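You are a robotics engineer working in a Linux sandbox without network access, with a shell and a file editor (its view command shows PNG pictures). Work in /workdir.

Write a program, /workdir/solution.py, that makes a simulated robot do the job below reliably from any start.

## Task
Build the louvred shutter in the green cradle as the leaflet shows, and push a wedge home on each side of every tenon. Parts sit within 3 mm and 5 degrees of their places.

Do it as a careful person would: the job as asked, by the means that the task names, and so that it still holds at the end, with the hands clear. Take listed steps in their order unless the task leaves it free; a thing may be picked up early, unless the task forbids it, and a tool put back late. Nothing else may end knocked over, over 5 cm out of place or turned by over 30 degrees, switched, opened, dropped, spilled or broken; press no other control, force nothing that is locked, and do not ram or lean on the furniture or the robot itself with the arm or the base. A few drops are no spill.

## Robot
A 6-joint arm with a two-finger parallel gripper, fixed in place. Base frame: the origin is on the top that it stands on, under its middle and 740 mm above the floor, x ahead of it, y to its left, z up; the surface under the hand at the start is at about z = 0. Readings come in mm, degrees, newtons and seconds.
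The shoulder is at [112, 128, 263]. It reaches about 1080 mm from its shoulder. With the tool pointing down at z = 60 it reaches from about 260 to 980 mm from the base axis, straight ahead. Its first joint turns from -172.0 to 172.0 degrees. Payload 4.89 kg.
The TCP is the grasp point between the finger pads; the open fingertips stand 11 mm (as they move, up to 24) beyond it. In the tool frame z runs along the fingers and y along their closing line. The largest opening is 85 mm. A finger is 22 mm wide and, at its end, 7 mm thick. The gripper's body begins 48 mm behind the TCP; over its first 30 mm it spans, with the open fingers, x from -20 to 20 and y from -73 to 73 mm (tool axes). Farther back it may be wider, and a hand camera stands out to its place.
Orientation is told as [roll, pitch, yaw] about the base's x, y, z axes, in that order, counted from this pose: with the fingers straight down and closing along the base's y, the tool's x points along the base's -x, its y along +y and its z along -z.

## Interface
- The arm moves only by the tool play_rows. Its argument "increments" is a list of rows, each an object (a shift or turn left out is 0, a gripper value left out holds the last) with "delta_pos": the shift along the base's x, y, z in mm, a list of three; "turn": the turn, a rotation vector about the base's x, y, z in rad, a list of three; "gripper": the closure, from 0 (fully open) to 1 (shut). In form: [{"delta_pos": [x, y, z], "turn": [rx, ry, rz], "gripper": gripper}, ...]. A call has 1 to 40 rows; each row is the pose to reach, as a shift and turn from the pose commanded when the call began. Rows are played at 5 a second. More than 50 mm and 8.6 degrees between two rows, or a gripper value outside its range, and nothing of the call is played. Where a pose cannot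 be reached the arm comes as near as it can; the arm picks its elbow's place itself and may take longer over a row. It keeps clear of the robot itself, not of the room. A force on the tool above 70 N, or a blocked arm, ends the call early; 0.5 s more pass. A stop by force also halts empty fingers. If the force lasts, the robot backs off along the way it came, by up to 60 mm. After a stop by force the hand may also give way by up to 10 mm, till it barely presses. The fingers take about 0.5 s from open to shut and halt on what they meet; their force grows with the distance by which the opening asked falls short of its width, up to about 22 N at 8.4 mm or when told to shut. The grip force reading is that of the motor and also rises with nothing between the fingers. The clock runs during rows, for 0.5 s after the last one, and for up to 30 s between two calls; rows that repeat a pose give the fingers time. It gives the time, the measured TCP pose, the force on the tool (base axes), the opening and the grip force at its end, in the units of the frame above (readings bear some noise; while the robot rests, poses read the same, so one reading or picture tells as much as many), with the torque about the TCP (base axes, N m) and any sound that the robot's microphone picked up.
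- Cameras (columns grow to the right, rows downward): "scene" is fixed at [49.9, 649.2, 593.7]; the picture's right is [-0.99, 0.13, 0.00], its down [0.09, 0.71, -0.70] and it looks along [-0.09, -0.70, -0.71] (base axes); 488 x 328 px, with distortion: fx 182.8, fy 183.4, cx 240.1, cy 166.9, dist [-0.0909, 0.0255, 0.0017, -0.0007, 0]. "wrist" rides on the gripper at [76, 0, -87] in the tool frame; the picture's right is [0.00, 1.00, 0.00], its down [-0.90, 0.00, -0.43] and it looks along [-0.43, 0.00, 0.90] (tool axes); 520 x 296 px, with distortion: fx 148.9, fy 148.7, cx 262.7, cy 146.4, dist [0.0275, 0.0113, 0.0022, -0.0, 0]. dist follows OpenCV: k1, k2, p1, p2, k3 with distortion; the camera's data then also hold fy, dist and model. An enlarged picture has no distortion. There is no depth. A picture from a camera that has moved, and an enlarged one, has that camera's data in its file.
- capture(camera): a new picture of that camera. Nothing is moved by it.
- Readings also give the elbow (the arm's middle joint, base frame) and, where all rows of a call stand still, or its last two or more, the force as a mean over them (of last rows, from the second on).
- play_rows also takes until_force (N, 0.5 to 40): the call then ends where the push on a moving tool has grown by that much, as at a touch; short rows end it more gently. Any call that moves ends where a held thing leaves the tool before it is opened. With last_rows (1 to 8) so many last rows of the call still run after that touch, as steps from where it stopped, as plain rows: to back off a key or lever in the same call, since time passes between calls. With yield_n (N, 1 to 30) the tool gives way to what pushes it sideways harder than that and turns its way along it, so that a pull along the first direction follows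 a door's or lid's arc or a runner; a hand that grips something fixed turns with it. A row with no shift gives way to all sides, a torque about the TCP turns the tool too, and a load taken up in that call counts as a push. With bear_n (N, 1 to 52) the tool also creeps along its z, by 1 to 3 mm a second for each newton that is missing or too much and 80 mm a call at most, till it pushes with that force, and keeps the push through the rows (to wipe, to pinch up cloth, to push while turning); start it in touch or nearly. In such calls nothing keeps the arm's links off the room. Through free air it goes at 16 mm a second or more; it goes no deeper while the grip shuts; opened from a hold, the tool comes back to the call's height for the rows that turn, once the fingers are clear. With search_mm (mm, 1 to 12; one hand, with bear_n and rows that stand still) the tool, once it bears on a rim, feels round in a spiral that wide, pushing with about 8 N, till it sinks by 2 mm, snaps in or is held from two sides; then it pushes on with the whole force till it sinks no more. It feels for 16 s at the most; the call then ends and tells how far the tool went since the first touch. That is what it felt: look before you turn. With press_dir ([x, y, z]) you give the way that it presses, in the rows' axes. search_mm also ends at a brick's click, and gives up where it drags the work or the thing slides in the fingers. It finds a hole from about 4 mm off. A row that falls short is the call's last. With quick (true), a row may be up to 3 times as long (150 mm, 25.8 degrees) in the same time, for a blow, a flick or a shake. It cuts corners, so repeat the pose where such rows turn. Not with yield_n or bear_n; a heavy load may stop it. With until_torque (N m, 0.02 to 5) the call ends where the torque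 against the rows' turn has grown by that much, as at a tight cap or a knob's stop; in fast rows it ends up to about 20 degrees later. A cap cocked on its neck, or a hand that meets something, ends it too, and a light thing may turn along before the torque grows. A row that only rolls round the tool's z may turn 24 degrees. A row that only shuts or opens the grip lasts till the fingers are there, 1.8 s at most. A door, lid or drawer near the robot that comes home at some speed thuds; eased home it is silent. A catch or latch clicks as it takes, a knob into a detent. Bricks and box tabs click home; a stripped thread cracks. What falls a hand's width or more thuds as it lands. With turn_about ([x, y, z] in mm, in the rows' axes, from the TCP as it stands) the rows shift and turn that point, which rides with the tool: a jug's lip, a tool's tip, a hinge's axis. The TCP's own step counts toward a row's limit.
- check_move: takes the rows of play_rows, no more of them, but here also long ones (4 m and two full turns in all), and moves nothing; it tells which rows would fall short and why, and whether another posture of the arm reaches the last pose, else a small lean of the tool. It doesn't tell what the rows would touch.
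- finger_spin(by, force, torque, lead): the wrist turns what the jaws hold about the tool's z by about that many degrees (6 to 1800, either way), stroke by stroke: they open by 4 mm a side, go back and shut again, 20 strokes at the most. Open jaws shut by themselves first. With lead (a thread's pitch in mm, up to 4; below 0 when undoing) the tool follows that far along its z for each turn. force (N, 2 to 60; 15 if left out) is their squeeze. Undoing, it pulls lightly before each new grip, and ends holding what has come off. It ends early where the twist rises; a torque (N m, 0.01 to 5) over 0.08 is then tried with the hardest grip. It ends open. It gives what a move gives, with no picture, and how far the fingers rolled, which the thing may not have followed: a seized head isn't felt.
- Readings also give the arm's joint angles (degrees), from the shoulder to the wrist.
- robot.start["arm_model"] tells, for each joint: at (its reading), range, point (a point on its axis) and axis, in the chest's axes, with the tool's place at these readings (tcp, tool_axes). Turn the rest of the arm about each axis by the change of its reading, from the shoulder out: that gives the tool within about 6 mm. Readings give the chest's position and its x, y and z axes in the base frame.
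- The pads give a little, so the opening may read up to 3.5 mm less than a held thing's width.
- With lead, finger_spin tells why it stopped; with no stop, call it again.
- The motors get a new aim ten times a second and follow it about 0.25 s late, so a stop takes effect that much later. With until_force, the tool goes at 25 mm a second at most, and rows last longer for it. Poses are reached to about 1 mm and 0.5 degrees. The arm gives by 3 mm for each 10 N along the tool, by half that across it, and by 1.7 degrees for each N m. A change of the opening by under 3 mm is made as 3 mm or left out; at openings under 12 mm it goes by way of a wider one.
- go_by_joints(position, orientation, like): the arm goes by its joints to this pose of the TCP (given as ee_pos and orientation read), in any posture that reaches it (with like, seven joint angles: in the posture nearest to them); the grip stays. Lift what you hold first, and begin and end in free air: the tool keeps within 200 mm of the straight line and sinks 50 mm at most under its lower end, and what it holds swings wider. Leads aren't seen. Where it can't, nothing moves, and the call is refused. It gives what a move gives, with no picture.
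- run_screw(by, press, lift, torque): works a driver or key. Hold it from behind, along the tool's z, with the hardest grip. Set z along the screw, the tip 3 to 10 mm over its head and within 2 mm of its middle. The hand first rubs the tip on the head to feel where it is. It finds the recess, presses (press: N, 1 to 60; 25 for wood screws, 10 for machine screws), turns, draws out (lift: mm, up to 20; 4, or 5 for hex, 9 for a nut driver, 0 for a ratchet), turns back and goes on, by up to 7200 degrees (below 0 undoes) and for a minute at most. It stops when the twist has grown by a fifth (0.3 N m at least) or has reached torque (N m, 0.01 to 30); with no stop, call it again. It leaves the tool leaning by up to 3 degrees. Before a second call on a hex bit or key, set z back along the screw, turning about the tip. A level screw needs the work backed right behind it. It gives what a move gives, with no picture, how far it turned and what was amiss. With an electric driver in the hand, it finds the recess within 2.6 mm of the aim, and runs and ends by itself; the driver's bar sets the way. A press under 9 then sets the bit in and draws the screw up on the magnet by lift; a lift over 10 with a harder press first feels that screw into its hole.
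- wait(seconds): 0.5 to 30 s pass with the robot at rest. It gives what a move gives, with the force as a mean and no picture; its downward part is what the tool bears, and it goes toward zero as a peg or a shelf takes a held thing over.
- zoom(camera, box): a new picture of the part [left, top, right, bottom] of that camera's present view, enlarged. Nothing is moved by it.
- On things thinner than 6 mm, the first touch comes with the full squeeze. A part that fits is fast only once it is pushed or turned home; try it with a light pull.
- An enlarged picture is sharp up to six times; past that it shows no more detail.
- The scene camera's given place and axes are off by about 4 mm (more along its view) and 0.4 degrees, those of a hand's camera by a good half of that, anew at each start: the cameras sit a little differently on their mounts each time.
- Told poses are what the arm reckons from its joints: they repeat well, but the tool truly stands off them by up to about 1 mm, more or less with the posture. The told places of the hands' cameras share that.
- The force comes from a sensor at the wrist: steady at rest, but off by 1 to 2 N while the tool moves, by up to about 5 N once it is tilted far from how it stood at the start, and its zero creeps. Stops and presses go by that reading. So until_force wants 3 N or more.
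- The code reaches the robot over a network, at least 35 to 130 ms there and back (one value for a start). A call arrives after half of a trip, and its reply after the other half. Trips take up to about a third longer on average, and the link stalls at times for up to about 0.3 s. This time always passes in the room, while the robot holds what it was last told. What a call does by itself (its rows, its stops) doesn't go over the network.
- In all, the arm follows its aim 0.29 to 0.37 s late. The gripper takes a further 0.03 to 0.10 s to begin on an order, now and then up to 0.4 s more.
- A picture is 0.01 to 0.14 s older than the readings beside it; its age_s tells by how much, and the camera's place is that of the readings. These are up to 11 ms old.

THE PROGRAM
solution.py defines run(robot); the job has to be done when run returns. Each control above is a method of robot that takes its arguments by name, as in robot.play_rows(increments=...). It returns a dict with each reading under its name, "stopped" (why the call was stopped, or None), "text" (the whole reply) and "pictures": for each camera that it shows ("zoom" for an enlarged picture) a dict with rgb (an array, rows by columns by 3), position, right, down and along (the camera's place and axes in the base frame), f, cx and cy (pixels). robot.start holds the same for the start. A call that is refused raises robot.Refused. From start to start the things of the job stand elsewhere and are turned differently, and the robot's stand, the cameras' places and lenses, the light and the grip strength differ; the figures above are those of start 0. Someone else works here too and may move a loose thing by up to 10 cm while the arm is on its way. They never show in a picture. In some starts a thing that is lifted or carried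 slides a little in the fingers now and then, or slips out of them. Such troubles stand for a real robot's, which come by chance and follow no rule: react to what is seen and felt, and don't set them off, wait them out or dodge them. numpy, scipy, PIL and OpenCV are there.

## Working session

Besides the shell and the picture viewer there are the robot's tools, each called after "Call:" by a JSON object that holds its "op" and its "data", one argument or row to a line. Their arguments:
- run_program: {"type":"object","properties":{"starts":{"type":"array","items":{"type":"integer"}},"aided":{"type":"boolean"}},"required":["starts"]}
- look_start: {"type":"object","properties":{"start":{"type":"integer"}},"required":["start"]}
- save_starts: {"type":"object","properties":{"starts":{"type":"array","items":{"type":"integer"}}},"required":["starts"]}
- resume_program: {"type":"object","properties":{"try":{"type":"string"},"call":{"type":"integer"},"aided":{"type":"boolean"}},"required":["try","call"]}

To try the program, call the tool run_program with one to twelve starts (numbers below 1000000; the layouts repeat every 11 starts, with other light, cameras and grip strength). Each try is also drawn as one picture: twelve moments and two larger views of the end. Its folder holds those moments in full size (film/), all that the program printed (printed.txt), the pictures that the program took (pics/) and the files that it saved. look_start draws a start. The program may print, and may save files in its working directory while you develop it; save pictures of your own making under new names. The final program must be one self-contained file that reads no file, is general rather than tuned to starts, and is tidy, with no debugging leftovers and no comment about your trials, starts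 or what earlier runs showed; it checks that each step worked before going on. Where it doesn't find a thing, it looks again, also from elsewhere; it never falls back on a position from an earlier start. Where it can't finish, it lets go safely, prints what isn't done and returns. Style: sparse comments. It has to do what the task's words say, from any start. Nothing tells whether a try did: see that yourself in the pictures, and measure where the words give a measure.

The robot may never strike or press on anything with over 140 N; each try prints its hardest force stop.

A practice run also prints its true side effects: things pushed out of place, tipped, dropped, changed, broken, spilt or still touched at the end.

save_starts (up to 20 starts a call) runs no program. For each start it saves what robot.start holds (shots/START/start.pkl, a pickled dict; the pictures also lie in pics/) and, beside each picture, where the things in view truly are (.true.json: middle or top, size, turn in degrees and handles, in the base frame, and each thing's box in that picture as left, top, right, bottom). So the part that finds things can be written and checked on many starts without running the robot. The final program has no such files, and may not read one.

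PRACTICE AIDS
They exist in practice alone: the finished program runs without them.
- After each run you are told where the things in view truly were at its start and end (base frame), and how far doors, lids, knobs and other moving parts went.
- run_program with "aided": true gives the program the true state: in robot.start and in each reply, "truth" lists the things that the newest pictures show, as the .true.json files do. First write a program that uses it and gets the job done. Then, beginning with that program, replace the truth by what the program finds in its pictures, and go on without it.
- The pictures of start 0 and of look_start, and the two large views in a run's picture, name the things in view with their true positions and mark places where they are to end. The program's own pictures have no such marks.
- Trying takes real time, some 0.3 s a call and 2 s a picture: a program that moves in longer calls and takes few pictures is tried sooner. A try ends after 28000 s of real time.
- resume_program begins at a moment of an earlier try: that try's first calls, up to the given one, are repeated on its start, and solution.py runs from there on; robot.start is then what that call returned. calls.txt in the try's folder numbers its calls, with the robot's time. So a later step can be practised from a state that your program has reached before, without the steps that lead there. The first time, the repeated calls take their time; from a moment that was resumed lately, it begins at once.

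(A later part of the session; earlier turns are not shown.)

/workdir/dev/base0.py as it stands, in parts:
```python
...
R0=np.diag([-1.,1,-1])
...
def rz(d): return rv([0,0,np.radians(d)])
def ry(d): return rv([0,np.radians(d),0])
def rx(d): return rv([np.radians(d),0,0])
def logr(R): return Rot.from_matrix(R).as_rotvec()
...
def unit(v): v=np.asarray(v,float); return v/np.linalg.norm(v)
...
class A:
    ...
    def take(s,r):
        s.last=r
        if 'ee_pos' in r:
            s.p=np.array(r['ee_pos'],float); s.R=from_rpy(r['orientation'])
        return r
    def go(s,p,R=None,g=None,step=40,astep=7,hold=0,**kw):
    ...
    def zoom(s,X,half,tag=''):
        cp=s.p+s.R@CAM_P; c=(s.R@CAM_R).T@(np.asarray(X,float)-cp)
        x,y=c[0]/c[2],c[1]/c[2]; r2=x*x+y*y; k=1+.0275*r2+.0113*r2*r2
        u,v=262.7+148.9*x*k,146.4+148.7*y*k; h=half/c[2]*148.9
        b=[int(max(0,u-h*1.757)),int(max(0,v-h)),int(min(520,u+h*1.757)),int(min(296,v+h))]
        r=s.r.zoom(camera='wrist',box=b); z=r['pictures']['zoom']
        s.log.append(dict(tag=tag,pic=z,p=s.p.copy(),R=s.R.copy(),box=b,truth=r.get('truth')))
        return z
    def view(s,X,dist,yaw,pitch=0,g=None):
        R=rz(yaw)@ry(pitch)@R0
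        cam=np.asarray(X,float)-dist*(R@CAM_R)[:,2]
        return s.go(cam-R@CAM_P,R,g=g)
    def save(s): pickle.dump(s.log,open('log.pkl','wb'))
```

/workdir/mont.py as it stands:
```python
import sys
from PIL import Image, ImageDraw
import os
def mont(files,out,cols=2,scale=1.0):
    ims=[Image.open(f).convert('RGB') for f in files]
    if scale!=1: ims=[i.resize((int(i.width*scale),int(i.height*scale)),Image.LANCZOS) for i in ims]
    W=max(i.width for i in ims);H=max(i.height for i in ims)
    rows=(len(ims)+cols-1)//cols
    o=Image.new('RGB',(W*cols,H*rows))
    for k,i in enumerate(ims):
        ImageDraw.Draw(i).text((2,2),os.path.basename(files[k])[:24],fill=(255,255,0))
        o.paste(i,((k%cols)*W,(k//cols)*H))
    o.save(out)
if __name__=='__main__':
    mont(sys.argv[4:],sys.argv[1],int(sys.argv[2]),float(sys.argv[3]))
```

```bash
cd /workdir; cat runs/*_start3/printed.txt; ls runs/*_start3 runs/*_start3/pics; python3 -c "
import json,pickle
for s in (0,11,3,14,7,18,10,1000,54321):
    d=pickle.load(open(f'shots/{s}/start.pkl','rb'))
    t=json.load(open(f'shots/{s}/pics/000_scene.true.json'))
    print(s,s%11,d['ee_pos'],d['pictures']['scene']['position'],d['pictures']['scene']['f'],d['pictures']['wrist']['f'],[(x['centre'],x['yaw'],x['tilt']) for x in t['things'] if 'slat' not in x['name']][1::3])
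"
```

```text
a cmd [350. 300. 330.] [ 0.  0. 36.] meas [349.6 300.2 330. ] [0.1, -0.3, 35.9] 1.9 [-0.3, 0.5, -0.2] []
time_s: 1.9
ee_pos: [349.6, 300.2, 330.0]
orientation: [0.1, -0.3, 35.9]
contact_force: [-0.3, 0.5, -0.2]
ft_torque: [-0.05, -0.02, -0.01]
gripper_width: 85.3
grip_force: 0.0
joint angles: [27.2, -11.3, 0.0, 117.3, 106.2, 89.8, -8.7]
elbow: [-16.9, -32.1, 680.1]
joints allow a turn about the tool's z of: [180.0, -160.0]
chest position: [0.2, -0.2, 263.0]
chest axes: [[1.0, 0.0, 0.0], [0.0, 1.0, 0.0], [0.0, 0.0, 1.0]]
['stopped', 'text', 'time_s', 'ee_pos', 'orientation', 'contact_force', 'ft_torque', 'gripper_width', 'grip_force', 'joint angles', 'elbow', "joints allow a turn about the tool's z of", 'chest position', 'chest axes', 'pictures']
v cmd [126.3 518.7 216.8] [  0.   25.5 126. ] meas [126.1 518.8 216.5] [0.2, 25.4, 126.1] 5.3 [0.5, 0.7, 1.7] []
v cmd [ 29.2 448.2 216.8] [  0.   25.5 126. ] meas [ 29.2 448.3 217. ] [0.0, 25.3, 126.0] 6.9 [0.1, 0.5, 1.3] []
v cmd [-67.9 377.7 216.8] [  0.   25.5 126. ] meas [-67.6 377.6 216.5] [0.0, 25.3, 126.0] 8.5 [1.3, 1.1, 1.4] []
rail cmd [318.7 486.2 208.8] [  0.   25.5 126. ] meas [319.4 486.8 208.5] [0.3, 25.2, 126.0] 11.5 [0.7, 0.5, 1.6] []
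rail cmd [179.6 272.3 245.5] [  0. -10. 140.] meas [200.6 305.7 239.9] [0.5, -4.6, 138.0] 13.4 [-0.1, 0.4, -0.6] []
w cmd [ 400.5 -298.2  110.5] [  0.   0. -42.] meas [ 421.7 -265.3  104.6] [0.0, 5.5, -44.3] 20.8 [-0.9, 0.8, 1.0] []
w cmd [ 360.4 -262.1  110.2] [  0. -25. -42.] meas [ 381.6 -228.9  104.5] [1.0, -19.4, -44.3] 22.3 [0.2, -0.3, 1.3] []
w cmd [ 540.4 -220.4  286. ] [  0.  25. -45.] meas [ 561.6 -186.4  280.2] [-1.1, 30.2, -47.6] 25.9 [-0.3, -0.1, -0.9] []
runs/004_start3:
calls.txt
film
film.png
log.pkl
pics
printed.txt
solution.py

runs/004_start3/pics:
000_scene.json
000_scene.png
000_wrist.json
000_wrist.png
004_zoom.json
004_zoom.png
005_zoom.json
005_zoom.png
007_zoom.json
007_zoom.png
008_zoom.json
008_zoom.png
010_zoom.json
010_zoom.png
011_zoom.json
011_zoom.png
014_zoom.json
014_zoom.png
016_zoom.json
016_zoom.png
020_zoom.json
020_zoom.png
022_zoom.json
022_zoom.png
026_zoom.json
026_zoom.png
0 0 [573.3, -65.7, 331.9] [ 49.9 649.2 593.7] 182.8 148.9 [([23.0, 533.0, 22.0], 52.0, 11), ([238.0, 490.0, 67.0], -174.0, 0), ([629.0, 79.0, 25.0], 155.0, 0)]
11 0 [368.9, 298.2, 319.2] [ 400.2 -499.1  753.8] 215.1 148.9 [([23.0, 533.0, 22.0], 52.0, 11), ([238.0, 490.0, 67.0], -174.0, 0), ([509.0, 382.0, 133.0], -45.0, 0)]
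3 3 [385.0, 407.6, 260.2] [ 50.4 499.5 593.4] 251.4 148.9 [([26.0, 453.0, 23.0], 36.0, 0), ([337.0, 461.0, 19.0], 121.0, 89), ([658.0, -71.0, 25.0], 134.0, 0)]
14 3 [246.3, 588.9, 255.9] [ 50.6 499.8 593.5] 182.8 148.9 [([26.0, 453.0, 23.0], 36.0, 0), ([337.0, 461.0, 19.0], 121.0, 89), ([76.0, 383.0, 11.0], -54.0, 0)]
7 7 [424.0, -195.7, 322.2] [400.4 499.2 593.6] 250.8 148.9 [([891.0, 431.0, 23.0], -53.0, 0), ([959.0, 205.0, 17.0], -122.0, 90), ([357.0, -237.0, 25.0], -122.0, 0)]
18 7 [445.3, 101.1, 315.6] [ 220.  -499.1  593.7] 247.9 148.9 [([891.0, 431.0, 23.0], -53.0, 0), ([959.0, 205.0, 17.0], -122.0, 90), ([357.0, -237.0, 25.0], -122.0, 0)]
10 10 [604.3, 70.9, 336.0] [400.  499.5 753.3] 222.7 148.9 [([872.0, 432.0, 23.0], -42.0, 0), ([843.0, 235.0, 76.0], -132.0, 0), ([359.0, -264.0, 25.0], 81.0, 0)]
1000 10 [542.7, -327.1, 286.8] [  50.6 -649.1  594.1] 261.5 148.9 [([872.0, 432.0, 23.0], -42.0, 0), ([843.0, 235.0, 76.0], -132.0, 0), ([282.0, -211.0, 17.0], 164.0, 0)]
54321 3 [457.8, 302.0, 243.8] [ 50.2 499.3 593.5] 187.0 148.9 [([26.0, 453.0, 23.0], 36.0, 0), ([337.0, 461.0, 19.0], 121.0, 89), ([658.0, -71.0, 25.0], 134.0, 0)]
```

```bash
cd /workdir; python3 -c "
import json,pickle
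for s in (11,14,1000):
    t=json.load(open(f'shots/{s}/pics/000_scene.true.json'))
    print(s)
    for x in t['things']:
        if 'slat' not in x['name']: print('  ',{k:v for k,v in x.items() if k!='box'})
"; P=runs/004_start3/pics; python3 mont.py pics/m.png 2 1.5 $P/00[4578]_zoom.png $P/01[01]_zoom.png;  python3 mont.py pics/m2.png 2 1.5 $P/01[46]_zoom.png $P/02*_zoom.png
```

```text
11
   {'name': 'lower stile', 'centre': [55.0, 393.0, 23.0], 'size': [320.0, 34.0, 30.0], 'yaw': 45.0, 'tilt': 0, 'foot_top_z': [8.0, 38.0]}
   {'name': 'upper stile', 'centre': [23.0, 533.0, 22.0], 'size': [320.0, 34.0, 30.0], 'yaw': 52.0, 'tilt': 11, 'foot_top_z': [0.0, 43.0]}
   {'name': 'tenoned rail', 'centre': [44.0, 250.0, 76.0], 'size': [36.0, 34.0, 133.0], 'yaw': -45.0, 'tilt': 0, 'foot_top_z': [9.0, 142.0]}
   {'name': 'tenoned rail', 'centre': [121.0, 328.0, 76.0], 'size': [36.0, 34.0, 133.0], 'yaw': -45.0, 'tilt': 0, 'foot_top_z': [9.0, 142.0]}
   {'name': 'tenoned rail', 'centre': [238.0, 490.0, 67.0], 'size': [36.0, 34.0, 133.0], 'yaw': -174.0, 'tilt': 0, 'foot_top_z': [0.0, 133.0]}
   {'name': 'small walnut wedge', 'centre': [345.0, -240.0, 17.0], 'size': [9.0, 12.0, 34.0], 'yaw': -24.0, 'tilt': 0, 'foot_top_z': [0.0, 34.0]}
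   {'name': 'small walnut wedge', 'centre': [538.0, -217.0, 25.0], 'size': [9.0, 12.0, 34.0], 'yaw': -63.0, 'tilt': 0, 'foot_top_z': [8.0, 42.0]}
   {'name': 'louvred shutter leaflet', 'centre': [509.0, 382.0, 133.0], 'size': [420.0, 193.0, 265.0], 'yaw': -45.0, 'tilt': 0, 'foot_top_z': [0.0, 265.0]}
14
   {'name': 'lower stile', 'centre': [69.0, 393.0, 23.0], 'size': [320.0, 34.0, 30.0], 'yaw': 36.0, 'tilt': 0, 'foot_top_z': [8.0, 38.0]}
   {'name': 'upper stile', 'centre': [26.0, 453.0, 23.0], 'size': [320.0, 34.0, 30.0], 'yaw': 36.0, 'tilt': 0, 'foot_top_z': [8.0, 38.0]}
   {'name': 'tenoned rail', 'centre': [35.0, 254.0, 76.0], 'size': [36.0, 34.0, 133.0], 'yaw': -54.0, 'tilt': 0, 'foot_top_z': [9.0, 142.0]}
   {'name': 'tenoned rail', 'centre': [124.0, 319.0, 76.0], 'size': [36.0, 34.0, 133.0], 'yaw': -54.0, 'tilt': 0, 'foot_top_z': [9.0, 142.0]}
   {'name': 'tenoned rail', 'centre': [337.0, 461.0, 19.0], 'size': [36.0, 34.0, 133.0], 'yaw': 121.0, 'tilt': 89, 'foot_top_z': [0.0, 38.0]}
   {'name': 'small walnut wedge', 'centre': [658.0, -71.0, 25.0], 'size': [9.0, 12.0, 34.0], 'yaw': 134.0, 'tilt': 0, 'foot_top_z': [8.0, 42.0]}
   {'name': 'small walnut wedge', 'centre': [731.0, -66.0, 25.0], 'size': [9.0, 12.0, 34.0], 'yaw': 173.0, 'tilt': 0, 'foot_top_z': [8.0, 42.0]}
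   {'name': 'stile parts board', 'centre': [76.0, 383.0, 11.0], 'size': [250.0, 330.0, 22.0], 'yaw': -54.0, 'tilt': 0, 'foot_top_z': [0.0, 22.0]}
1000
   {'name': 'lower stile', 'centre': [823.0, 377.0, 23.0], 'size': [320.0, 34.0, 30.0], 'yaw': -42.0, 'tilt': 0, 'foot_top_z': [8.0, 38.0]}
   {'name': 'upper stile', 'centre': [872.0, 432.0, 23.0], 'size': [320.0, 34.0, 30.0], 'yaw': -42.0, 'tilt': 0, 'foot_top_z': [8.0, 38.0]}
   {'name': 'tenoned rail', 'centre': [679.0, 382.0, 76.0], 'size': [36.0, 34.0, 133.0], 'yaw': -132.0, 'tilt': 0, 'foot_top_z': [9.0, 142.0]}
   {'name': 'tenoned rail', 'centre': [761.0, 308.0, 76.0], 'size': [36.0, 34.0, 133.0], 'yaw': -132.0, 'tilt': 0, 'foot_top_z': [9.0, 142.0]}
   {'name': 'tenoned rail', 'centre': [843.0, 235.0, 76.0], 'size': [36.0, 34.0, 133.0], 'yaw': -132.0, 'tilt': 0, 'foot_top_z': [9.0, 142.0]}
   {'name': 'small walnut wedge', 'centre': [291.0, -93.0, 25.0], 'size': [9.0, 12.0, 34.0], 'yaw': -66.0, 'tilt': 0, 'foot_top_z': [8.0, 42.0]}
   {'name': 'small walnut wedge', 'centre': [301.0, 119.0, 17.0], 'size': [9.0, 12.0, 34.0], 'yaw': 25.0, 'tilt': 0, 'foot_top_z': [0.0, 34.0]}
   {'name': 'small walnut wedge', 'centre': [282.0, -211.0, 17.0], 'size': [9.0, 12.0, 34.0], 'yaw': 164.0, 'tilt': 0, 'foot_top_z': [0.0, 34.0]}
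```

View /workdir/pics/m.png

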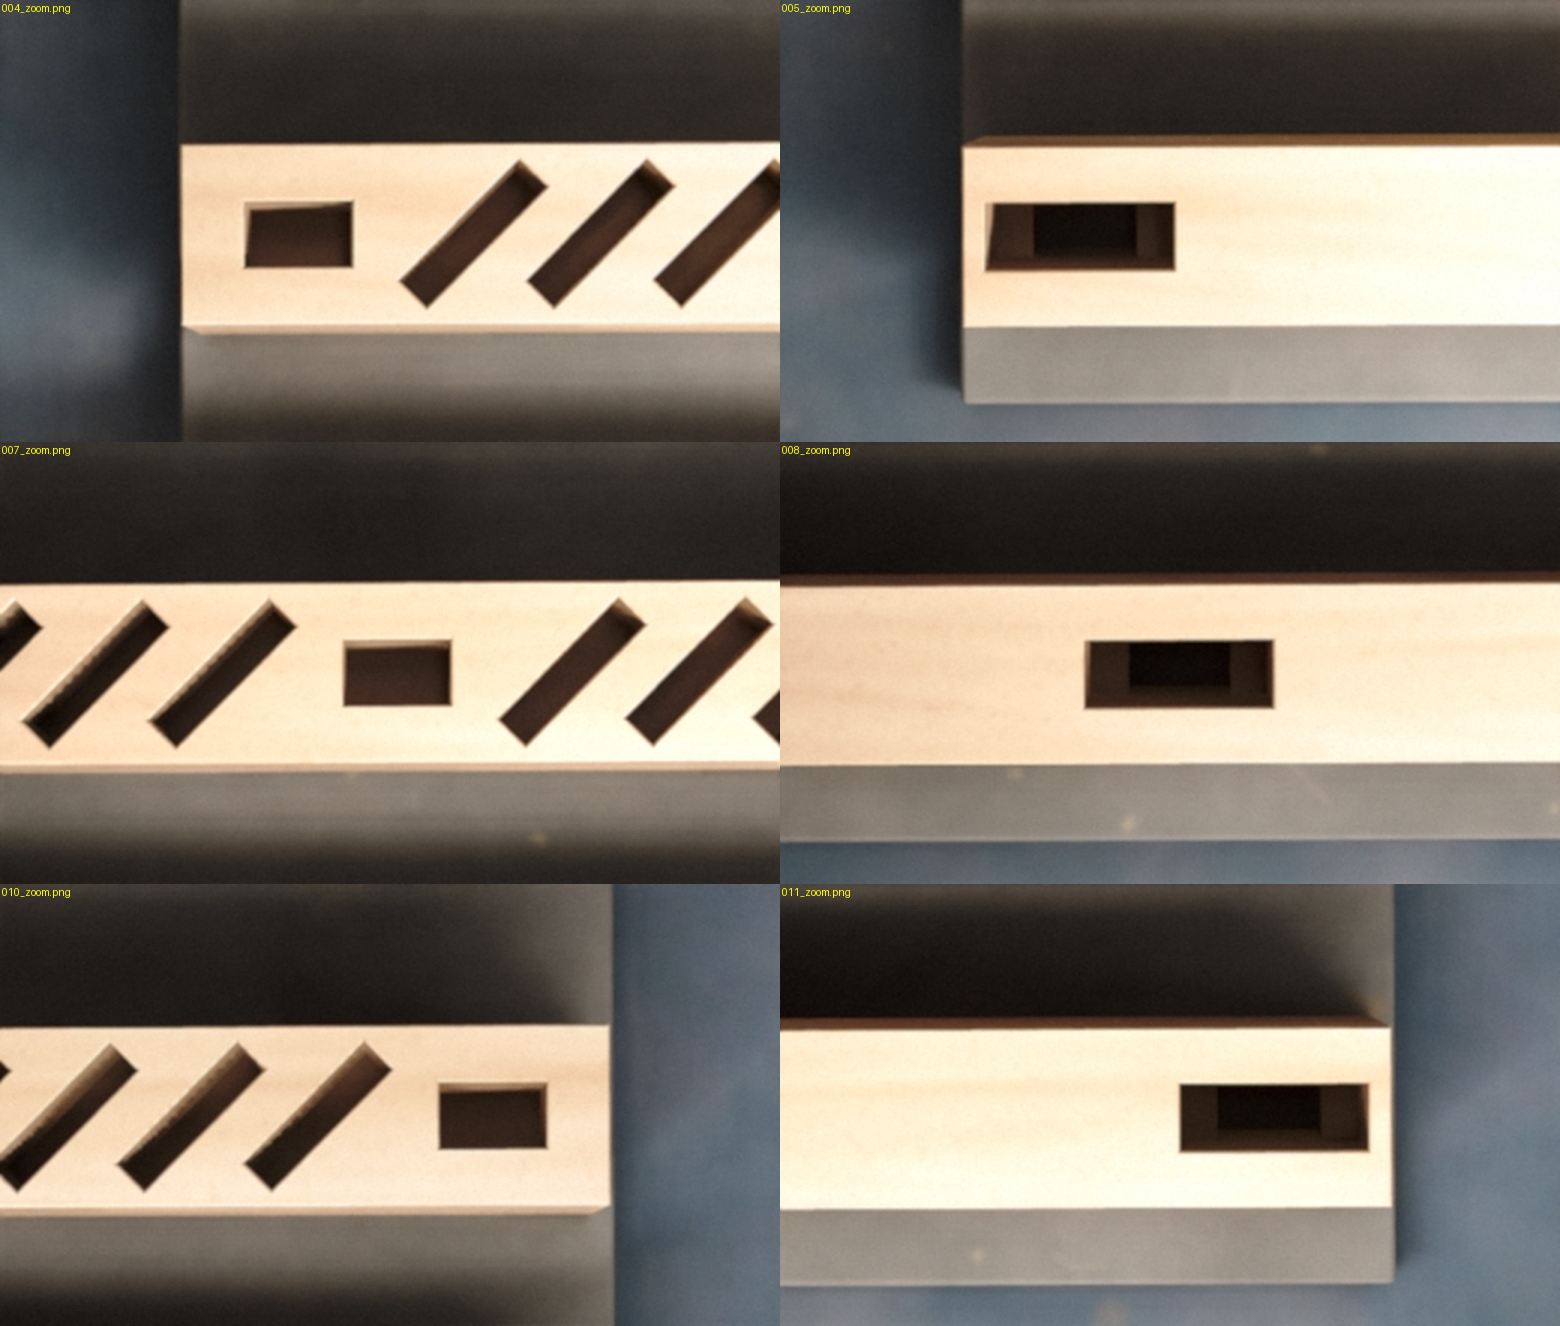

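View /workdir/pics/m2.png

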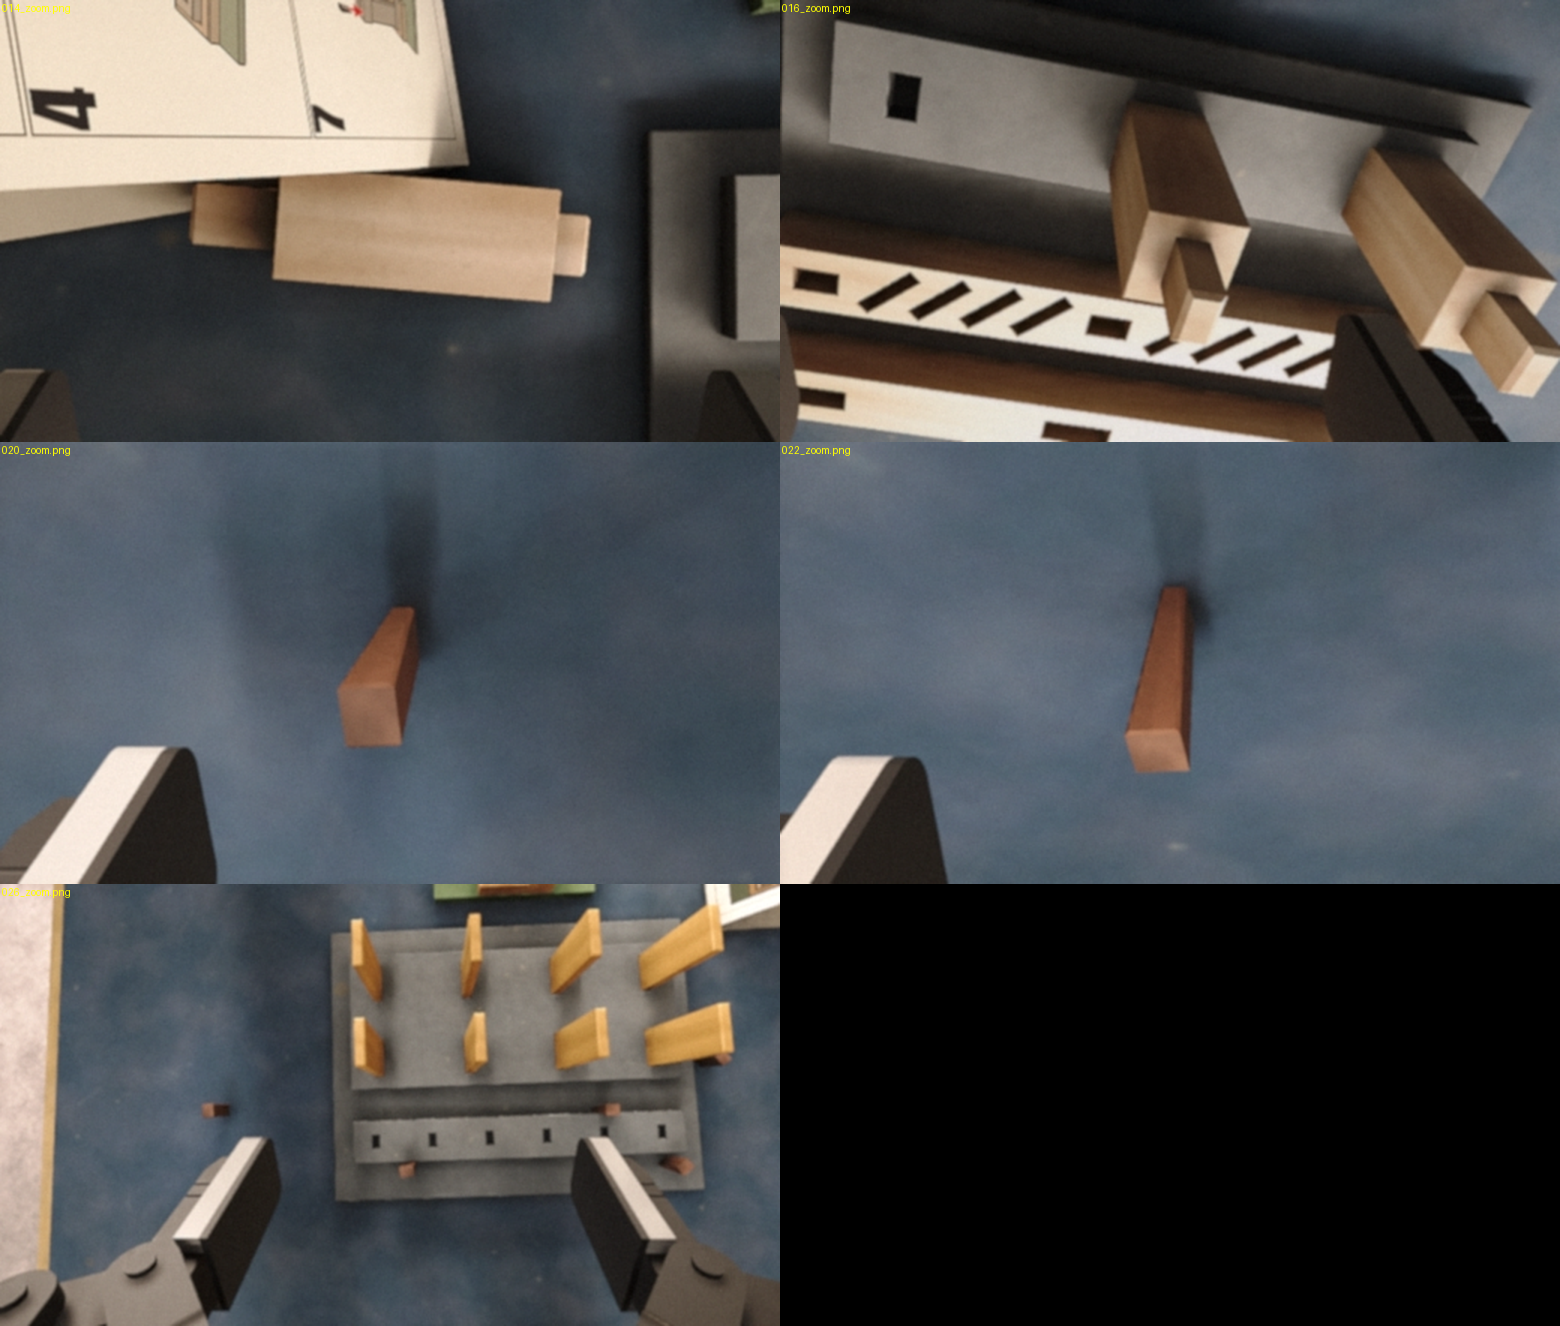

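Call:
{"op": "save_starts", "data": {
  "starts": [12,13,15,16,17,19,20,21,22,23,24,25,26,27,28,29,30,31,32,33]
}}

```text
shots/12: start.pkl, pics/000_scene.true.json, pics/000_wrist.true.json
shots/13: start.pkl, pics/000_scene.true.json, pics/000_wrist.true.json
shots/15: start.pkl, pics/000_scene.true.json, pics/000_wrist.true.json
shots/16: start.pkl, pics/000_scene.true.json, pics/000_wrist.true.json
shots/17: start.pkl, pics/000_scene.true.json, pics/000_wrist.true.json
shots/19: start.pkl, pics/000_scene.true.json, pics/000_wrist.true.json
shots/20: start.pkl, pics/000_scene.true.json, pics/000_wrist.true.json
shots/21: start.pkl, pics/000_scene.true.json, pics/000_wrist.true.json
shots/22: start.pkl, pics/000_scene.true.json, pics/000_wrist.true.json
shots/23: start.pkl, pics/000_scene.true.json, pics/000_wrist.true.json
shots/24: start.pkl, pics/000_scene.true.json, pics/000_wrist.true.json
shots/25: start.pkl, pics/000_scene.true.json, pics/000_wrist.true.json
shots/26: start.pkl, pics/000_scene.true.json, pics/000_wrist.true.json
shots/27: start.pkl, pics/000_scene.true.json, pics/000_wrist.true.json
shots/28: start.pkl, pics/000_scene.true.json, pics/000_wrist.true.json
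shots/29: start.pkl, pics/000_scene.true.json, pics/000_wrist.true.json
shots/30: start.pkl, pics/000_scene.true.json, pics/000_wrist.true.json
shots/31: start.pkl, pics/000_scene.true.json, pics/000_wrist.true.json
shots/32: start.pkl, pics/000_scene.true.json, pics/000_wrist.true.json
shots/33: start.pkl, pics/000_scene.true.json, pics/000_wrist.true.json
```

Call:
{"op": "save_starts", "data": {
  "starts": [34,35,36,37,38,39,40,41,42,43,44,45,46,47,48,49,50,51,52,53]
}}

```text
shots/34: start.pkl, pics/000_scene.true.json, pics/000_wrist.true.json
shots/35: start.pkl, pics/000_scene.true.json, pics/000_wrist.true.json
shots/36: start.pkl, pics/000_scene.true.json, pics/000_wrist.true.json
shots/37: start.pkl, pics/000_scene.true.json, pics/000_wrist.true.json
shots/38: start.pkl, pics/000_scene.true.json, pics/000_wrist.true.json
shots/39: start.pkl, pics/000_scene.true.json, pics/000_wrist.true.json
shots/40: start.pkl, pics/000_scene.true.json, pics/000_wrist.true.json
shots/41: start.pkl, pics/000_scene.true.json, pics/000_wrist.true.json
shots/42: start.pkl, pics/000_scene.true.json, pics/000_wrist.true.json
shots/43: start.pkl, pics/000_scene.true.json, pics/000_wrist.true.json
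shots/44: start.pkl, pics/000_scene.true.json, pics/000_wrist.true.json
shots/45: start.pkl, pics/000_scene.true.json, pics/000_wrist.true.json
shots/46: start.pkl, pics/000_scene.true.json, pics/000_wrist.true.json
shots/47: start.pkl, pics/000_scene.true.json, pics/000_wrist.true.json
shots/48: start.pkl, pics/000_scene.true.json, pics/000_wrist.true.json
shots/49: start.pkl, pics/000_scene.true.json, pics/000_wrist.true.json
shots/50: start.pkl, pics/000_scene.true.json, pics/000_wrist.true.json
shots/51: start.pkl, pics/000_scene.true.json, pics/000_wrist.true.json
shots/52: start.pkl, pics/000_scene.true.json, pics/000_wrist.true.json
shots/53: start.pkl, pics/000_scene.true.json, pics/000_wrist.true.json
```

Call:
{"op": "save_starts", "data": {
  "starts": [54,55,56,57,58,59,60,61,62,63,64,65,66,67,68,69,70,71,72,73]
}}

```text
shots/54: start.pkl, pics/000_scene.true.json, pics/000_wrist.true.json
shots/55: start.pkl, pics/000_scene.true.json, pics/000_wrist.true.json
shots/56: start.pkl, pics/000_scene.true.json, pics/000_wrist.true.json
shots/57: start.pkl, pics/000_scene.true.json, pics/000_wrist.true.json
shots/58: start.pkl, pics/000_scene.true.json, pics/000_wrist.true.json
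shots/59: start.pkl, pics/000_scene.true.json, pics/000_wrist.true.json
shots/60: start.pkl, pics/000_scene.true.json, pics/000_wrist.true.json
shots/61: start.pkl, pics/000_scene.true.json, pics/000_wrist.true.json
shots/62: start.pkl, pics/000_scene.true.json, pics/000_wrist.true.json
shots/63: start.pkl, pics/000_scene.true.json, pics/000_wrist.true.json
shots/64: start.pkl, pics/000_scene.true.json, pics/000_wrist.true.json
shots/65: start.pkl, pics/000_scene.true.json, pics/000_wrist.true.json
shots/66: start.pkl, pics/000_scene.true.json, pics/000_wrist.true.json
shots/67: start.pkl, pics/000_scene.true.json, pics/000_wrist.true.json
shots/68: start.pkl, pics/000_scene.true.json, pics/000_wrist.true.json
shots/69: start.pkl, pics/000_scene.true.json, pics/000_wrist.true.json
shots/70: start.pkl, pics/000_scene.true.json, pics/000_wrist.true.json
shots/71: start.pkl, pics/000_scene.true.json, pics/000_wrist.true.json
shots/72: start.pkl, pics/000_scene.true.json, pics/000_wrist.true.json
shots/73: start.pkl, pics/000_scene.true.json, pics/000_wrist.true.json
```

```bash
cd /workdir; cat > dev/truths.py <<'E'
import json,glob,os,collections
T=collections.defaultdict(dict)
for d in glob.glob('/workdir/shots/*'):
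    s=int(os.path.basename(d))
    for c in('scene','wrist'):
        for x in json.load(open(f'{d}/pics/000_{c}.true.json'))['things']:
            x.pop('box',None)
            T[s%11][(x['name'],tuple(x['centre']))]=x
if __name__=='__main__':
    for s in range(11):
        print('==',s)
        for k,x in sorted(T[s].items()):
            if 'slat' in x['name'] and 'board' not in x['name']: continue
            if 'stile' in x['name'] and 'board' not in x['name']: continue
            if 'rail' in x['name']: continue
            print('  ',x['name'][-18:],[int(v) for v in x['centre']],x['size'] if 'wedge' not in x['name'] else '',x['yaw'],x['tilt'] or '')
E
python3 dev/truths.py
```

```text
== 0
   ed shutter leaflet [509, 382, 133] [420.0, 193.0, 265.0] -45.0 
   small walnut wedge [345, -240, 17]  -24.0 
   small walnut wedge [538, -217, 25]  -63.0 
   small walnut wedge [567, -170, 25]  -176.0 
   small walnut wedge [629, 79, 25]  155.0 
== 1
   small walnut wedge [188, 134, 17]  91.0 
   small walnut wedge [241, -182, 3]  -126.0 86
   small walnut wedge [334, -240, 25]  -145.0 
   small walnut wedge [407, -319, 17]  -78.0 
== 2
   small walnut wedge [261, -208, 17]  86.0 
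   small walnut wedge [511, -250, 25]  -99.0 
   small walnut wedge [572, -175, 25]  -63.0 
   small walnut wedge [631, 98, 8]  -142.0 101
== 3
   ed shutter leaflet [544, 346, 133] [420.0, 193.0, 265.0] -45.0 
   small walnut wedge [408, -305, 17]  -132.0 
   small walnut wedge [568, -224, 25]  -37.0 
   small walnut wedge [613, 109, 17]  36.0 
   small walnut wedge [658, -71, 25]  134.0 
   small walnut wedge [731, -66, 25]  173.0 
   stile parts board [76, 383, 11] [250.0, 330.0, 22.0] -54.0 
== 4
   small walnut wedge [235, -121, 25]  -175.0 
   small walnut wedge [235, 140, 17]  -44.0 
   small walnut wedge [467, -258, 17]  124.0 
== 5
   small walnut wedge [289, -248, 17]  -113.0 
   small walnut wedge [327, -193, 17]  58.0 
   small walnut wedge [634, -72, 25]  82.0 
   small walnut wedge [660, -166, 25]  139.0 
   small walnut wedge [671, -136, 25]  -156.0 
== 6
   small walnut wedge [247, 118, 17]  12.0 
   small walnut wedge [263, -87, 11]  -42.0 86
   small walnut wedge [293, -152, 25]  -44.0 
   small walnut wedge [436, -268, 25]  -50.0 
== 7
   small walnut wedge [164, -72, 17]  -92.0 
   small walnut wedge [248, 104, 17]  -38.0 
   small walnut wedge [357, -237, 25]  -122.0 
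== 8
   slat parts board [534, -124, 11] [250.0, 330.0, 22.0] -45.0 
   small walnut wedge [225, -274, 17]  -7.0 
   small walnut wedge [455, -291, 17]  23.0 
   small walnut wedge [567, 93, 3]  156.0 86
   small walnut wedge [654, -173, 25]  46.0 
   small walnut wedge [669, -130, 25]  149.0 
== 9
   small walnut wedge [436, -291, 17]  -137.0 
   small walnut wedge [585, -286, 25]  89.0 
   small walnut wedge [586, -286, 25]  89.0 
   small walnut wedge [734, -139, 25]  38.0 
   small walnut wedge [734, -138, 25]  38.0 
== 10
   small walnut wedge [282, -211, 17]  164.0 
   small walnut wedge [291, -93, 25]  -66.0 
   small walnut wedge [301, 119, 17]  25.0 
   small walnut wedge [359, -264, 25]  81.0 
   small walnut wedge [360, -166, 25]  120.0 
   small walnut wedge [579, -160, 3]  135.0 86
```

```bash
cd /workdir
cat > dev/e2.py <<'E'
def szoom(a,X,half,tag=''):
    c=a.r.start['pictures']['scene']; M=np.array([c['right'],c['down'],c['along']]); d=M@(np.asarray(X,float)-c['position'])
    x,y=d[0]/d[2],d[1]/d[2]; r2=x*x+y*y; k=1+c['dist'][0]*r2+c['dist'][1]*r2*r2
    u,v=c['cx']+c['f']*x*k,c['cy']+c['f']*y*k; h=half/d[2]*c['f']
    b=[int(max(0,u-h*1.49)),int(max(0,v-h)),int(min(488,u+h*1.49)),int(min(328,v+h))]
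    r=a.r.zoom(camera='scene',box=b); a.log.append(dict(tag=tag,pic=r['pictures']['zoom'],p=a.p.copy(),R=a.R.copy(),w=a.last['gripper_width']))
def run(robot):
    a=A(robot)
    def rep(t):
        r=a.last; print(t,'err',(a.p-a.cp).round(1),np.degrees(logr(a.R@a.cR.T)).round(2),r['time_s'],r['contact_force'],r['gripper_width'],r['grip_force'])
    a.go([480,250,330],R0); rep('a')
    a.take(robot.wait(seconds=.5)); rep('wait')
    a.take(robot.wait(seconds=1)); rep('wait')
    for d in ([1,0,0],[1,0,0],[.3,0,0],[.3,0,0],[-.3,0,0],[-.3,0,0],[-1,0,0],[0,.3,0],[0,.3,0],[0,-.3,0],[0,-.3,0],[0,-1,0],[0,0,-1],[0,0,-1],[0,0,-20],[0,0,-20],[0,0,40],[0,0,0]):
        a.go(a.cp+d); rep(str(d))
    for d in (rz(.3),rz(.3),rz(-.3),rz(-.3),rx(.3),rx(.3),rx(-.3),rx(-.3),ry(.3),ry(.3),ry(-.3),ry(-.3)):
        a.go(a.cp,d@a.cR); rep('rot')
    c=robot.start['pictures']['scene']
    X=c['position']+np.array([.3,-.82,-.48])*380
    for g in (0,.5,.75,1):
        t=unit(np.cross(np.cross(X-c['position'],[0,0,1]),X-c['position']))*-1
        x=-unit(X-c['position']); R=np.array([x,np.cross(t,x),t]).T
        a.go(X,R,g=g,hold=4); rep('g'); szoom(a,X-t*45,85,'g')
    a.go(X,R@rz(-90),g=.5); szoom(a,X-t*90,150,'side')
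    for g in (0,.1,.2,.3,.4,.5,.6,.7,.8,.85,.9,.95,1,.9,.8,.5):
        a.go(a.cp,g=g,hold=3); rep('g%.2f'%g)
    a.go([450,0,330],rz(-45)@R0,g=0)
    a.view([336,25,115],190,-45,-25); a.zoom([336,25,115],25,'slat')
    a.view([336,25,115],190,45,-25); a.zoom([336,25,115],25,'slat')
    a.go([450,0,330],rz(-90)@R0,g=0)
    a.view([164,-72,17],400,-170,-5); rep('v'); print(a.last['text']); a.zoom([164,-72,17],150,'plate')
    print(robot.check_move(increments=[dict(delta_pos=[-200,0,-100]),dict(delta_pos=[900,0,0])]))
    a.save()
E
cat dev/base0.py dev/e2.py > solution.py
```

```text
(no output)
```

Call:
{"op": "run_program", "data": {
  "starts": [7]
}}

```text
start 7: the program ran to its end; ended at 92 s after 68 calls; force stops 0; side effects: none; picture: runs/009_start7/film.png
truly, at the start (base frame, mm): lower stile middle [832.0, 387.0, 23.0], turned -53.0 degrees; upper stile middle [891.0, 431.0, 23.0], turned -53.0 degrees; tenoned rail middle [692.0, 419.0, 76.0], turned -143.0 degrees; tenoned rail middle [759.0, 331.0, 76.0], turned -143.0 degrees; tenoned rail middle [959.0, 205.0, 17.0], turned -122.0 degrees; oak slat middle [336.0, 25.0, 64.0], turned -135.0 degrees; oak slat middle [288.0, -23.0, 64.0], turned -135.0 degrees; oak slat middle [392.0, -32.0, 64.0], turned -135.0 degrees; oak slat middle [344.0, -80.0, 64.0], turned -135.0 degrees; oak slat middle [449.0, -88.0, 64.0], turned -135.0 degrees; oak slat middle [401.0, -136.0, 64.0], turned -135.0 degrees; oak slat middle [506.0, -145.0, 64.0], turned -135.0 degrees; oak slat middle [457.0, -193.0, 64.0], turned -135.0 degrees; small walnut wedge middle [164.0, -72.0, 17.0], turned -92.0 degrees; small walnut wedge middle [248.0, 104.0, 17.0], turned -38.0 degrees; small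 walnut wedge middle [357.0, -237.0, 25.0], turned -122.0 degrees
truly, at the end (base frame, mm): lower stile middle [832.0, 387.0, 23.0], turned -53.0 degrees; upper stile middle [891.0, 431.0, 23.0], turned -53.0 degrees; tenoned rail middle [692.0, 419.0, 76.0], turned -143.0 degrees; tenoned rail middle [759.0, 331.0, 76.0], turned -143.0 degrees; tenoned rail middle [959.0, 205.0, 17.0], turned -122.0 degrees; oak slat middle [336.0, 25.0, 64.0], turned -135.0 degrees; oak slat middle [288.0, -23.0, 64.0], turned -135.0 degrees; oak slat middle [392.0, -32.0, 64.0], turned -135.0 degrees; oak slat middle [344.0, -80.0, 64.0], turned -135.0 degrees; oak slat middle [449.0, -88.0, 64.0], turned -135.0 degrees; oak slat middle [401.0, -136.0, 64.0], turned -135.0 degrees; oak slat middle [506.0, -145.0, 64.0], turned -135.0 degrees; oak slat middle [457.0, -193.0, 64.0], turned -135.0 degrees; small walnut wedge middle [164.0, -72.0, 17.0], turned -92.0 degrees; small walnut wedge middle [248.0, 104.0, 17.0], turned -38.0 degrees; small walnut wedge middle [357.0, -237.0, 25.0], turned -122.0 degrees
 0.03 0.1 ] 39.3 [0.1, 1.5, -0.6] 85.1 0.0
g err [-0.6  0.3 -0.2] [0.09 0.03 0.2 ] 41.5 [-0.4, 1.1, -0.7] 43.2 0.2
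g err [-0.6  0.3 -0.2] [0.09 0.03 0.2 ] 43.7 [-0.4, 1.4, -0.8] 21.2 0.1
g err [-0.6  0.3 -0.3] [0.09 0.03 0.1 ] 45.9 [0.0, 0.9, -0.6] 0.0 23.6
g0.00 err [-0.6  0.4  0.1] [-0.13  0.06  0.1 ] 51.3 [0.2, 0.8, 0.0] 85.1 0.1
g0.10 err [-0.6  0.4  0.1] [-0.13  0.06  0.1 ] 53.1 [0.3, 1.0, -0.1] 77.3 0.1
g0.20 err [-0.6  0.4 -0. ] [-0.13  0.06  0.1 ] 54.9 [0.2, 0.9, -0.1] 68.1 0.1
g0.30 err [-0.6  0.4 -0. ] [-0.13  0.06  0.1 ] 56.6 [0.1, 0.9, 0.1] 60.0 0.1
g0.40 err [-0.6  0.4 -0. ] [-0.13  0.06  0.1 ] 58.4 [0.0, 0.9, -0.1] 51.3 0.0
g0.50 err [-0.6  0.4 -0.1] [-0.09 -0.03  0.1 ] 60.2 [-0.2, 1.2, 0.2] 42.1 0.1
g0.60 err [-0.6  0.4 -0.1] [-0.09 -0.03  0.1 ] 62.0 [0.2, 1.3, -0.1] 34.0 0.0
g0.70 err [-0.6  0.4 -0.1] [-0.09 -0.03  0.1 ] 63.7 [0.3, 0.7, -0.2] 25.3 0.0
g0.80 err [-0.6  0.4 -0.1] [-0.09 -0.03  0.1 ] 65.5 [0.3, 0.9, -0.1] 17.2 0.0
g0.85 err [-0.6  0.4 -0.1] [-0.09 -0.03  0.1 ] 67.4 [0.0, 1.1, -0.2] 13.1 0.0
g0.90 err [-0.6  0.4 -0.2] [-0.09 -0.03  0.1 ] 68.9 [0.1, 0.8, 0.1] 8.5 0.1
g0.95 err [-0.6  0.4 -0.2] [-0.09 -0.03  0.1 ] 70.9 [0.1, 0.8, -0.1] 4.4 0.1
g1.00 err [-0.6  0.4 -0.2] [-0.09 -0.03  0.1 ] 72.7 [0.2, 1.0, 0.0] 0.0 23.9
g0.90 err [-0.6  0.4 -0.3] [-0.09 -0.03  0.1 ] 74.7 [0.0, 1.1, -0.3] 8.1 0.1
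g0.80 err [-0.6  0.4 -0.3] [-0.09 -0.03  0.1 ] 76.4 [0.4, 0.9, -0.3] 16.8 0.0
g0.50 err [-0.6  0.4 -0.3] [-0.09 -0.03  0.1 ] 78.2 [0.3, 0.7, -0.1] 42.8 0.0
v err [66.  68.2 27.8] [ 28.26   9.51 -57.59] 91.9 [0.4, 1.1, -0.6] 84.9 0.1
time_s: 91.9
ee_pos: [347.9, 17.0, 309.4]
orientation: [-23.9, -21.7, 136.8]
contact_force: [0.4, 1.1, -0.6]
ft_torque: [-0.1, 0.09, -0.03]
gripper_width: 84.9
grip_force: 0.1
joint angles: [-47.9, -28.9, 0.0, 130.6, 78.2, 67.9, 175.3]
elbow: [-72.0, 157.1, 635.0]
out of reach, approached as far as the arm can: row 9 (row 9: joint 6 at its end (1 is at the shoulder); short by 13.0 mm and 7.0 degrees)
joints allow a turn about the tool's z of: [0.0, -350.0]
chest position: [-0.1, 0.1, 263.0]
chest axes: [[1.0, 0.0, 0.0], [0.0, 1.0, 0.0], [0.0, 0.0, 1.0]]
{'stopped': None, 'text': "would fall short: row 1, 2 (row 1: the arm would meet the robot's body; short by 152.0 mm and 0.0 degrees; no clear posture reaches the last pose from here)", 'would fall short': "row 1, 2 (row 1: the arm would meet the robot's body; short by 152.0 mm and 0.0 degrees; no clear posture reaches the last pose from here)", 'pictures': {}}
```

```bash
cd /workdir; head -36 runs/009_start7/printed.txt; P=runs/009_start7/pics; python3 mont.py pics/m.png 3 1.05 $P/*_zoom.png
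```

```text
a err [0.  0.8 0. ] [-0.1  0.   0. ] 3.3 [0.0, -0.5, 0.0] 85.1 0.0
wait err [0.1 0.4 0.1] [0. 0. 0.] 4.4 [0.0, -0.6, -0.1] 85.1 0.1
wait err [0.1 0.4 0.1] [0. 0. 0.] 6.0 [-0.2, -0.7, 0.0] 85.1 0.1
[1, 0, 0] err [0.  0.5 0.1] [0. 0. 0.] 7.0 [-0.3, -0.7, -0.4] 85.1 0.0
[1, 0, 0] err [ 0.4  0.2 -0.2] [0. 0. 0.] 8.0 [-0.2, -0.8, -0.3] 85.1 0.1
[0.3, 0, 0] err [ 0.1  0.2 -0.2] [0. 0. 0.] 9.0 [-0.4, -0.5, -0.3] 85.1 0.0
[0.3, 0, 0] err [-0.2  0.2 -0.2] [0. 0. 0.] 10.0 [-0.6, -0.3, -0.3] 85.1 0.0
[-0.3, 0, 0] err [ 0.   0.2 -0.2] [0. 0. 0.] 11.0 [-0.5, -0.6, -0.4] 85.1 0.1
[-0.3, 0, 0] err [ 0.4  0.2 -0.2] [0. 0. 0.] 11.9 [-0.6, -0.8, -0.4] 85.1 0.0
[-1, 0, 0] err [ 0.3 -0.5 -0.2] [0. 0. 0.] 12.9 [-0.2, -0.6, -0.4] 85.1 0.0
[0, 0.3, 0] err [ 0.   0.5 -0.1] [0. 0. 0.] 13.9 [-0.1, -0.7, -0.2] 85.1 0.0
[0, 0.3, 0] err [ 0.   0.2 -0.1] [0. 0. 0.] 14.9 [-0.2, -0.5, -0.4] 85.1 0.1
[0, -0.3, 0] err [ 0.   0.5 -0.1] [0. 0. 0.] 15.9 [0.2, -0.6, -0.3] 85.1 0.0
[0, -0.3, 0] err [ 0.   0.8 -0.1] [0. 0. 0.] 16.9 [0.0, -0.6, -0.2] 85.1 0.1
[0, -1, 0] err [ 0.2  0.7 -0.1] [0. 0. 0.] 17.8 [-0.1, -0.3, -0.8] 85.1 0.1
[0, 0, -1] err [-0.5  0.5 -0.1] [0. 0. 0.] 18.8 [0.2, -0.2, -0.2] 85.1 0.1
[0, 0, -1] err [-0.8  0.1 -0.2] [0. 0. 0.] 19.8 [0.0, -0.4, -0.7] 85.1 0.0
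[0, 0, -20] err [-0.6  0.5 -0.1] [0. 0. 0.] 20.8 [0.1, -0.2, 0.3] 85.1 0.1
[0, 0, -20] err [-0.7  0.4 -0.2] [0. 0. 0.] 21.7 [0.0, -0.1, 0.5] 85.1 0.2
[0, 0, 40] err [-0.7  0.4  0. ] [ 0.  -0.1  0. ] 22.7 [0.3, -0.3, -0.7] 85.1 0.1
[0, 0, 0] err [-0.7  0.4 -0.3] [0. 0. 0.] 23.7 [0.1, -0.1, -0.6] 85.1 0.2
rot err [-0.7  0.4 -0.3] [ 0.   0.  -0.3] 24.6 [0.0, -0.4, -0.7] 85.1 0.1
rot err [ 0.4  0.  -0.2] [ 0.   0.  -0.1] 25.6 [0.0, 0.0, -0.5] 85.1 0.1
rot err [ 0.3  0.1 -0.2] [0.  0.  0.2] 26.6 [0.0, -0.3, -0.7] 85.1 0.0
rot err [ 0.3  0.1 -0.2] [ 0.  0. -0.] 27.6 [-0.1, -0.3, -0.3] 85.1 0.0
rot err [ 0.3  0.1 -0.2] [-0.3  0.  -0. ] 28.6 [-0.1, -0.2, -0.1] 85.1 0.1
rot err [ 0.4  0.  -0.2] [-0.2  0.2  0. ] 29.6 [0.0, -0.2, -0.3] 85.1 0.1
rot err [ 0.4  0.  -0.2] [ 0.1  0.2 -0. ] 30.6 [-0.6, -0.3, -0.1] 85.1 0.1
rot err [ 0.3  0.1 -0.2] [-0.  0. -0.] 31.6 [0.1, -0.3, 0.0] 85.1 0.0
rot err [ 0.3  0.1 -0.2] [-0.  -0.3 -0. ] 32.5 [0.1, -0.4, -0.1] 85.1 0.1
rot err [ 0.4  0.1 -0.3] [-0.2 -0.2  0. ] 33.5 [-0.2, -0.2, -0.1] 85.1 0.1
rot err [ 0.4  0.1 -0.3] [-0.2  0.1  0. ] 34.5 [-0.2, -0.5, 0.0] 85.1 0.1
rot err [ 0.3  0.1 -0.2] [-0.  0. -0.] 35.5 [-0.4, -0.4, -0.3] 85.1 0.0
g err [-0.6  0.3 -0.2] [0.09 0.03 0.1 ] 39.3 [0.1, 1.5, -0.6] 85.1 0.0
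g err [-0.6  0.3 -0.2] [0.09 0.03 0.2 ] 41.5 [-0.4, 1.1, -0.7] 43.2 0.2
g err [-0.6  0.3 -0.2] [0.09 0.03 0.2 ] 43.7 [-0.4, 1.4, -0.8] 21.2 0.1
```

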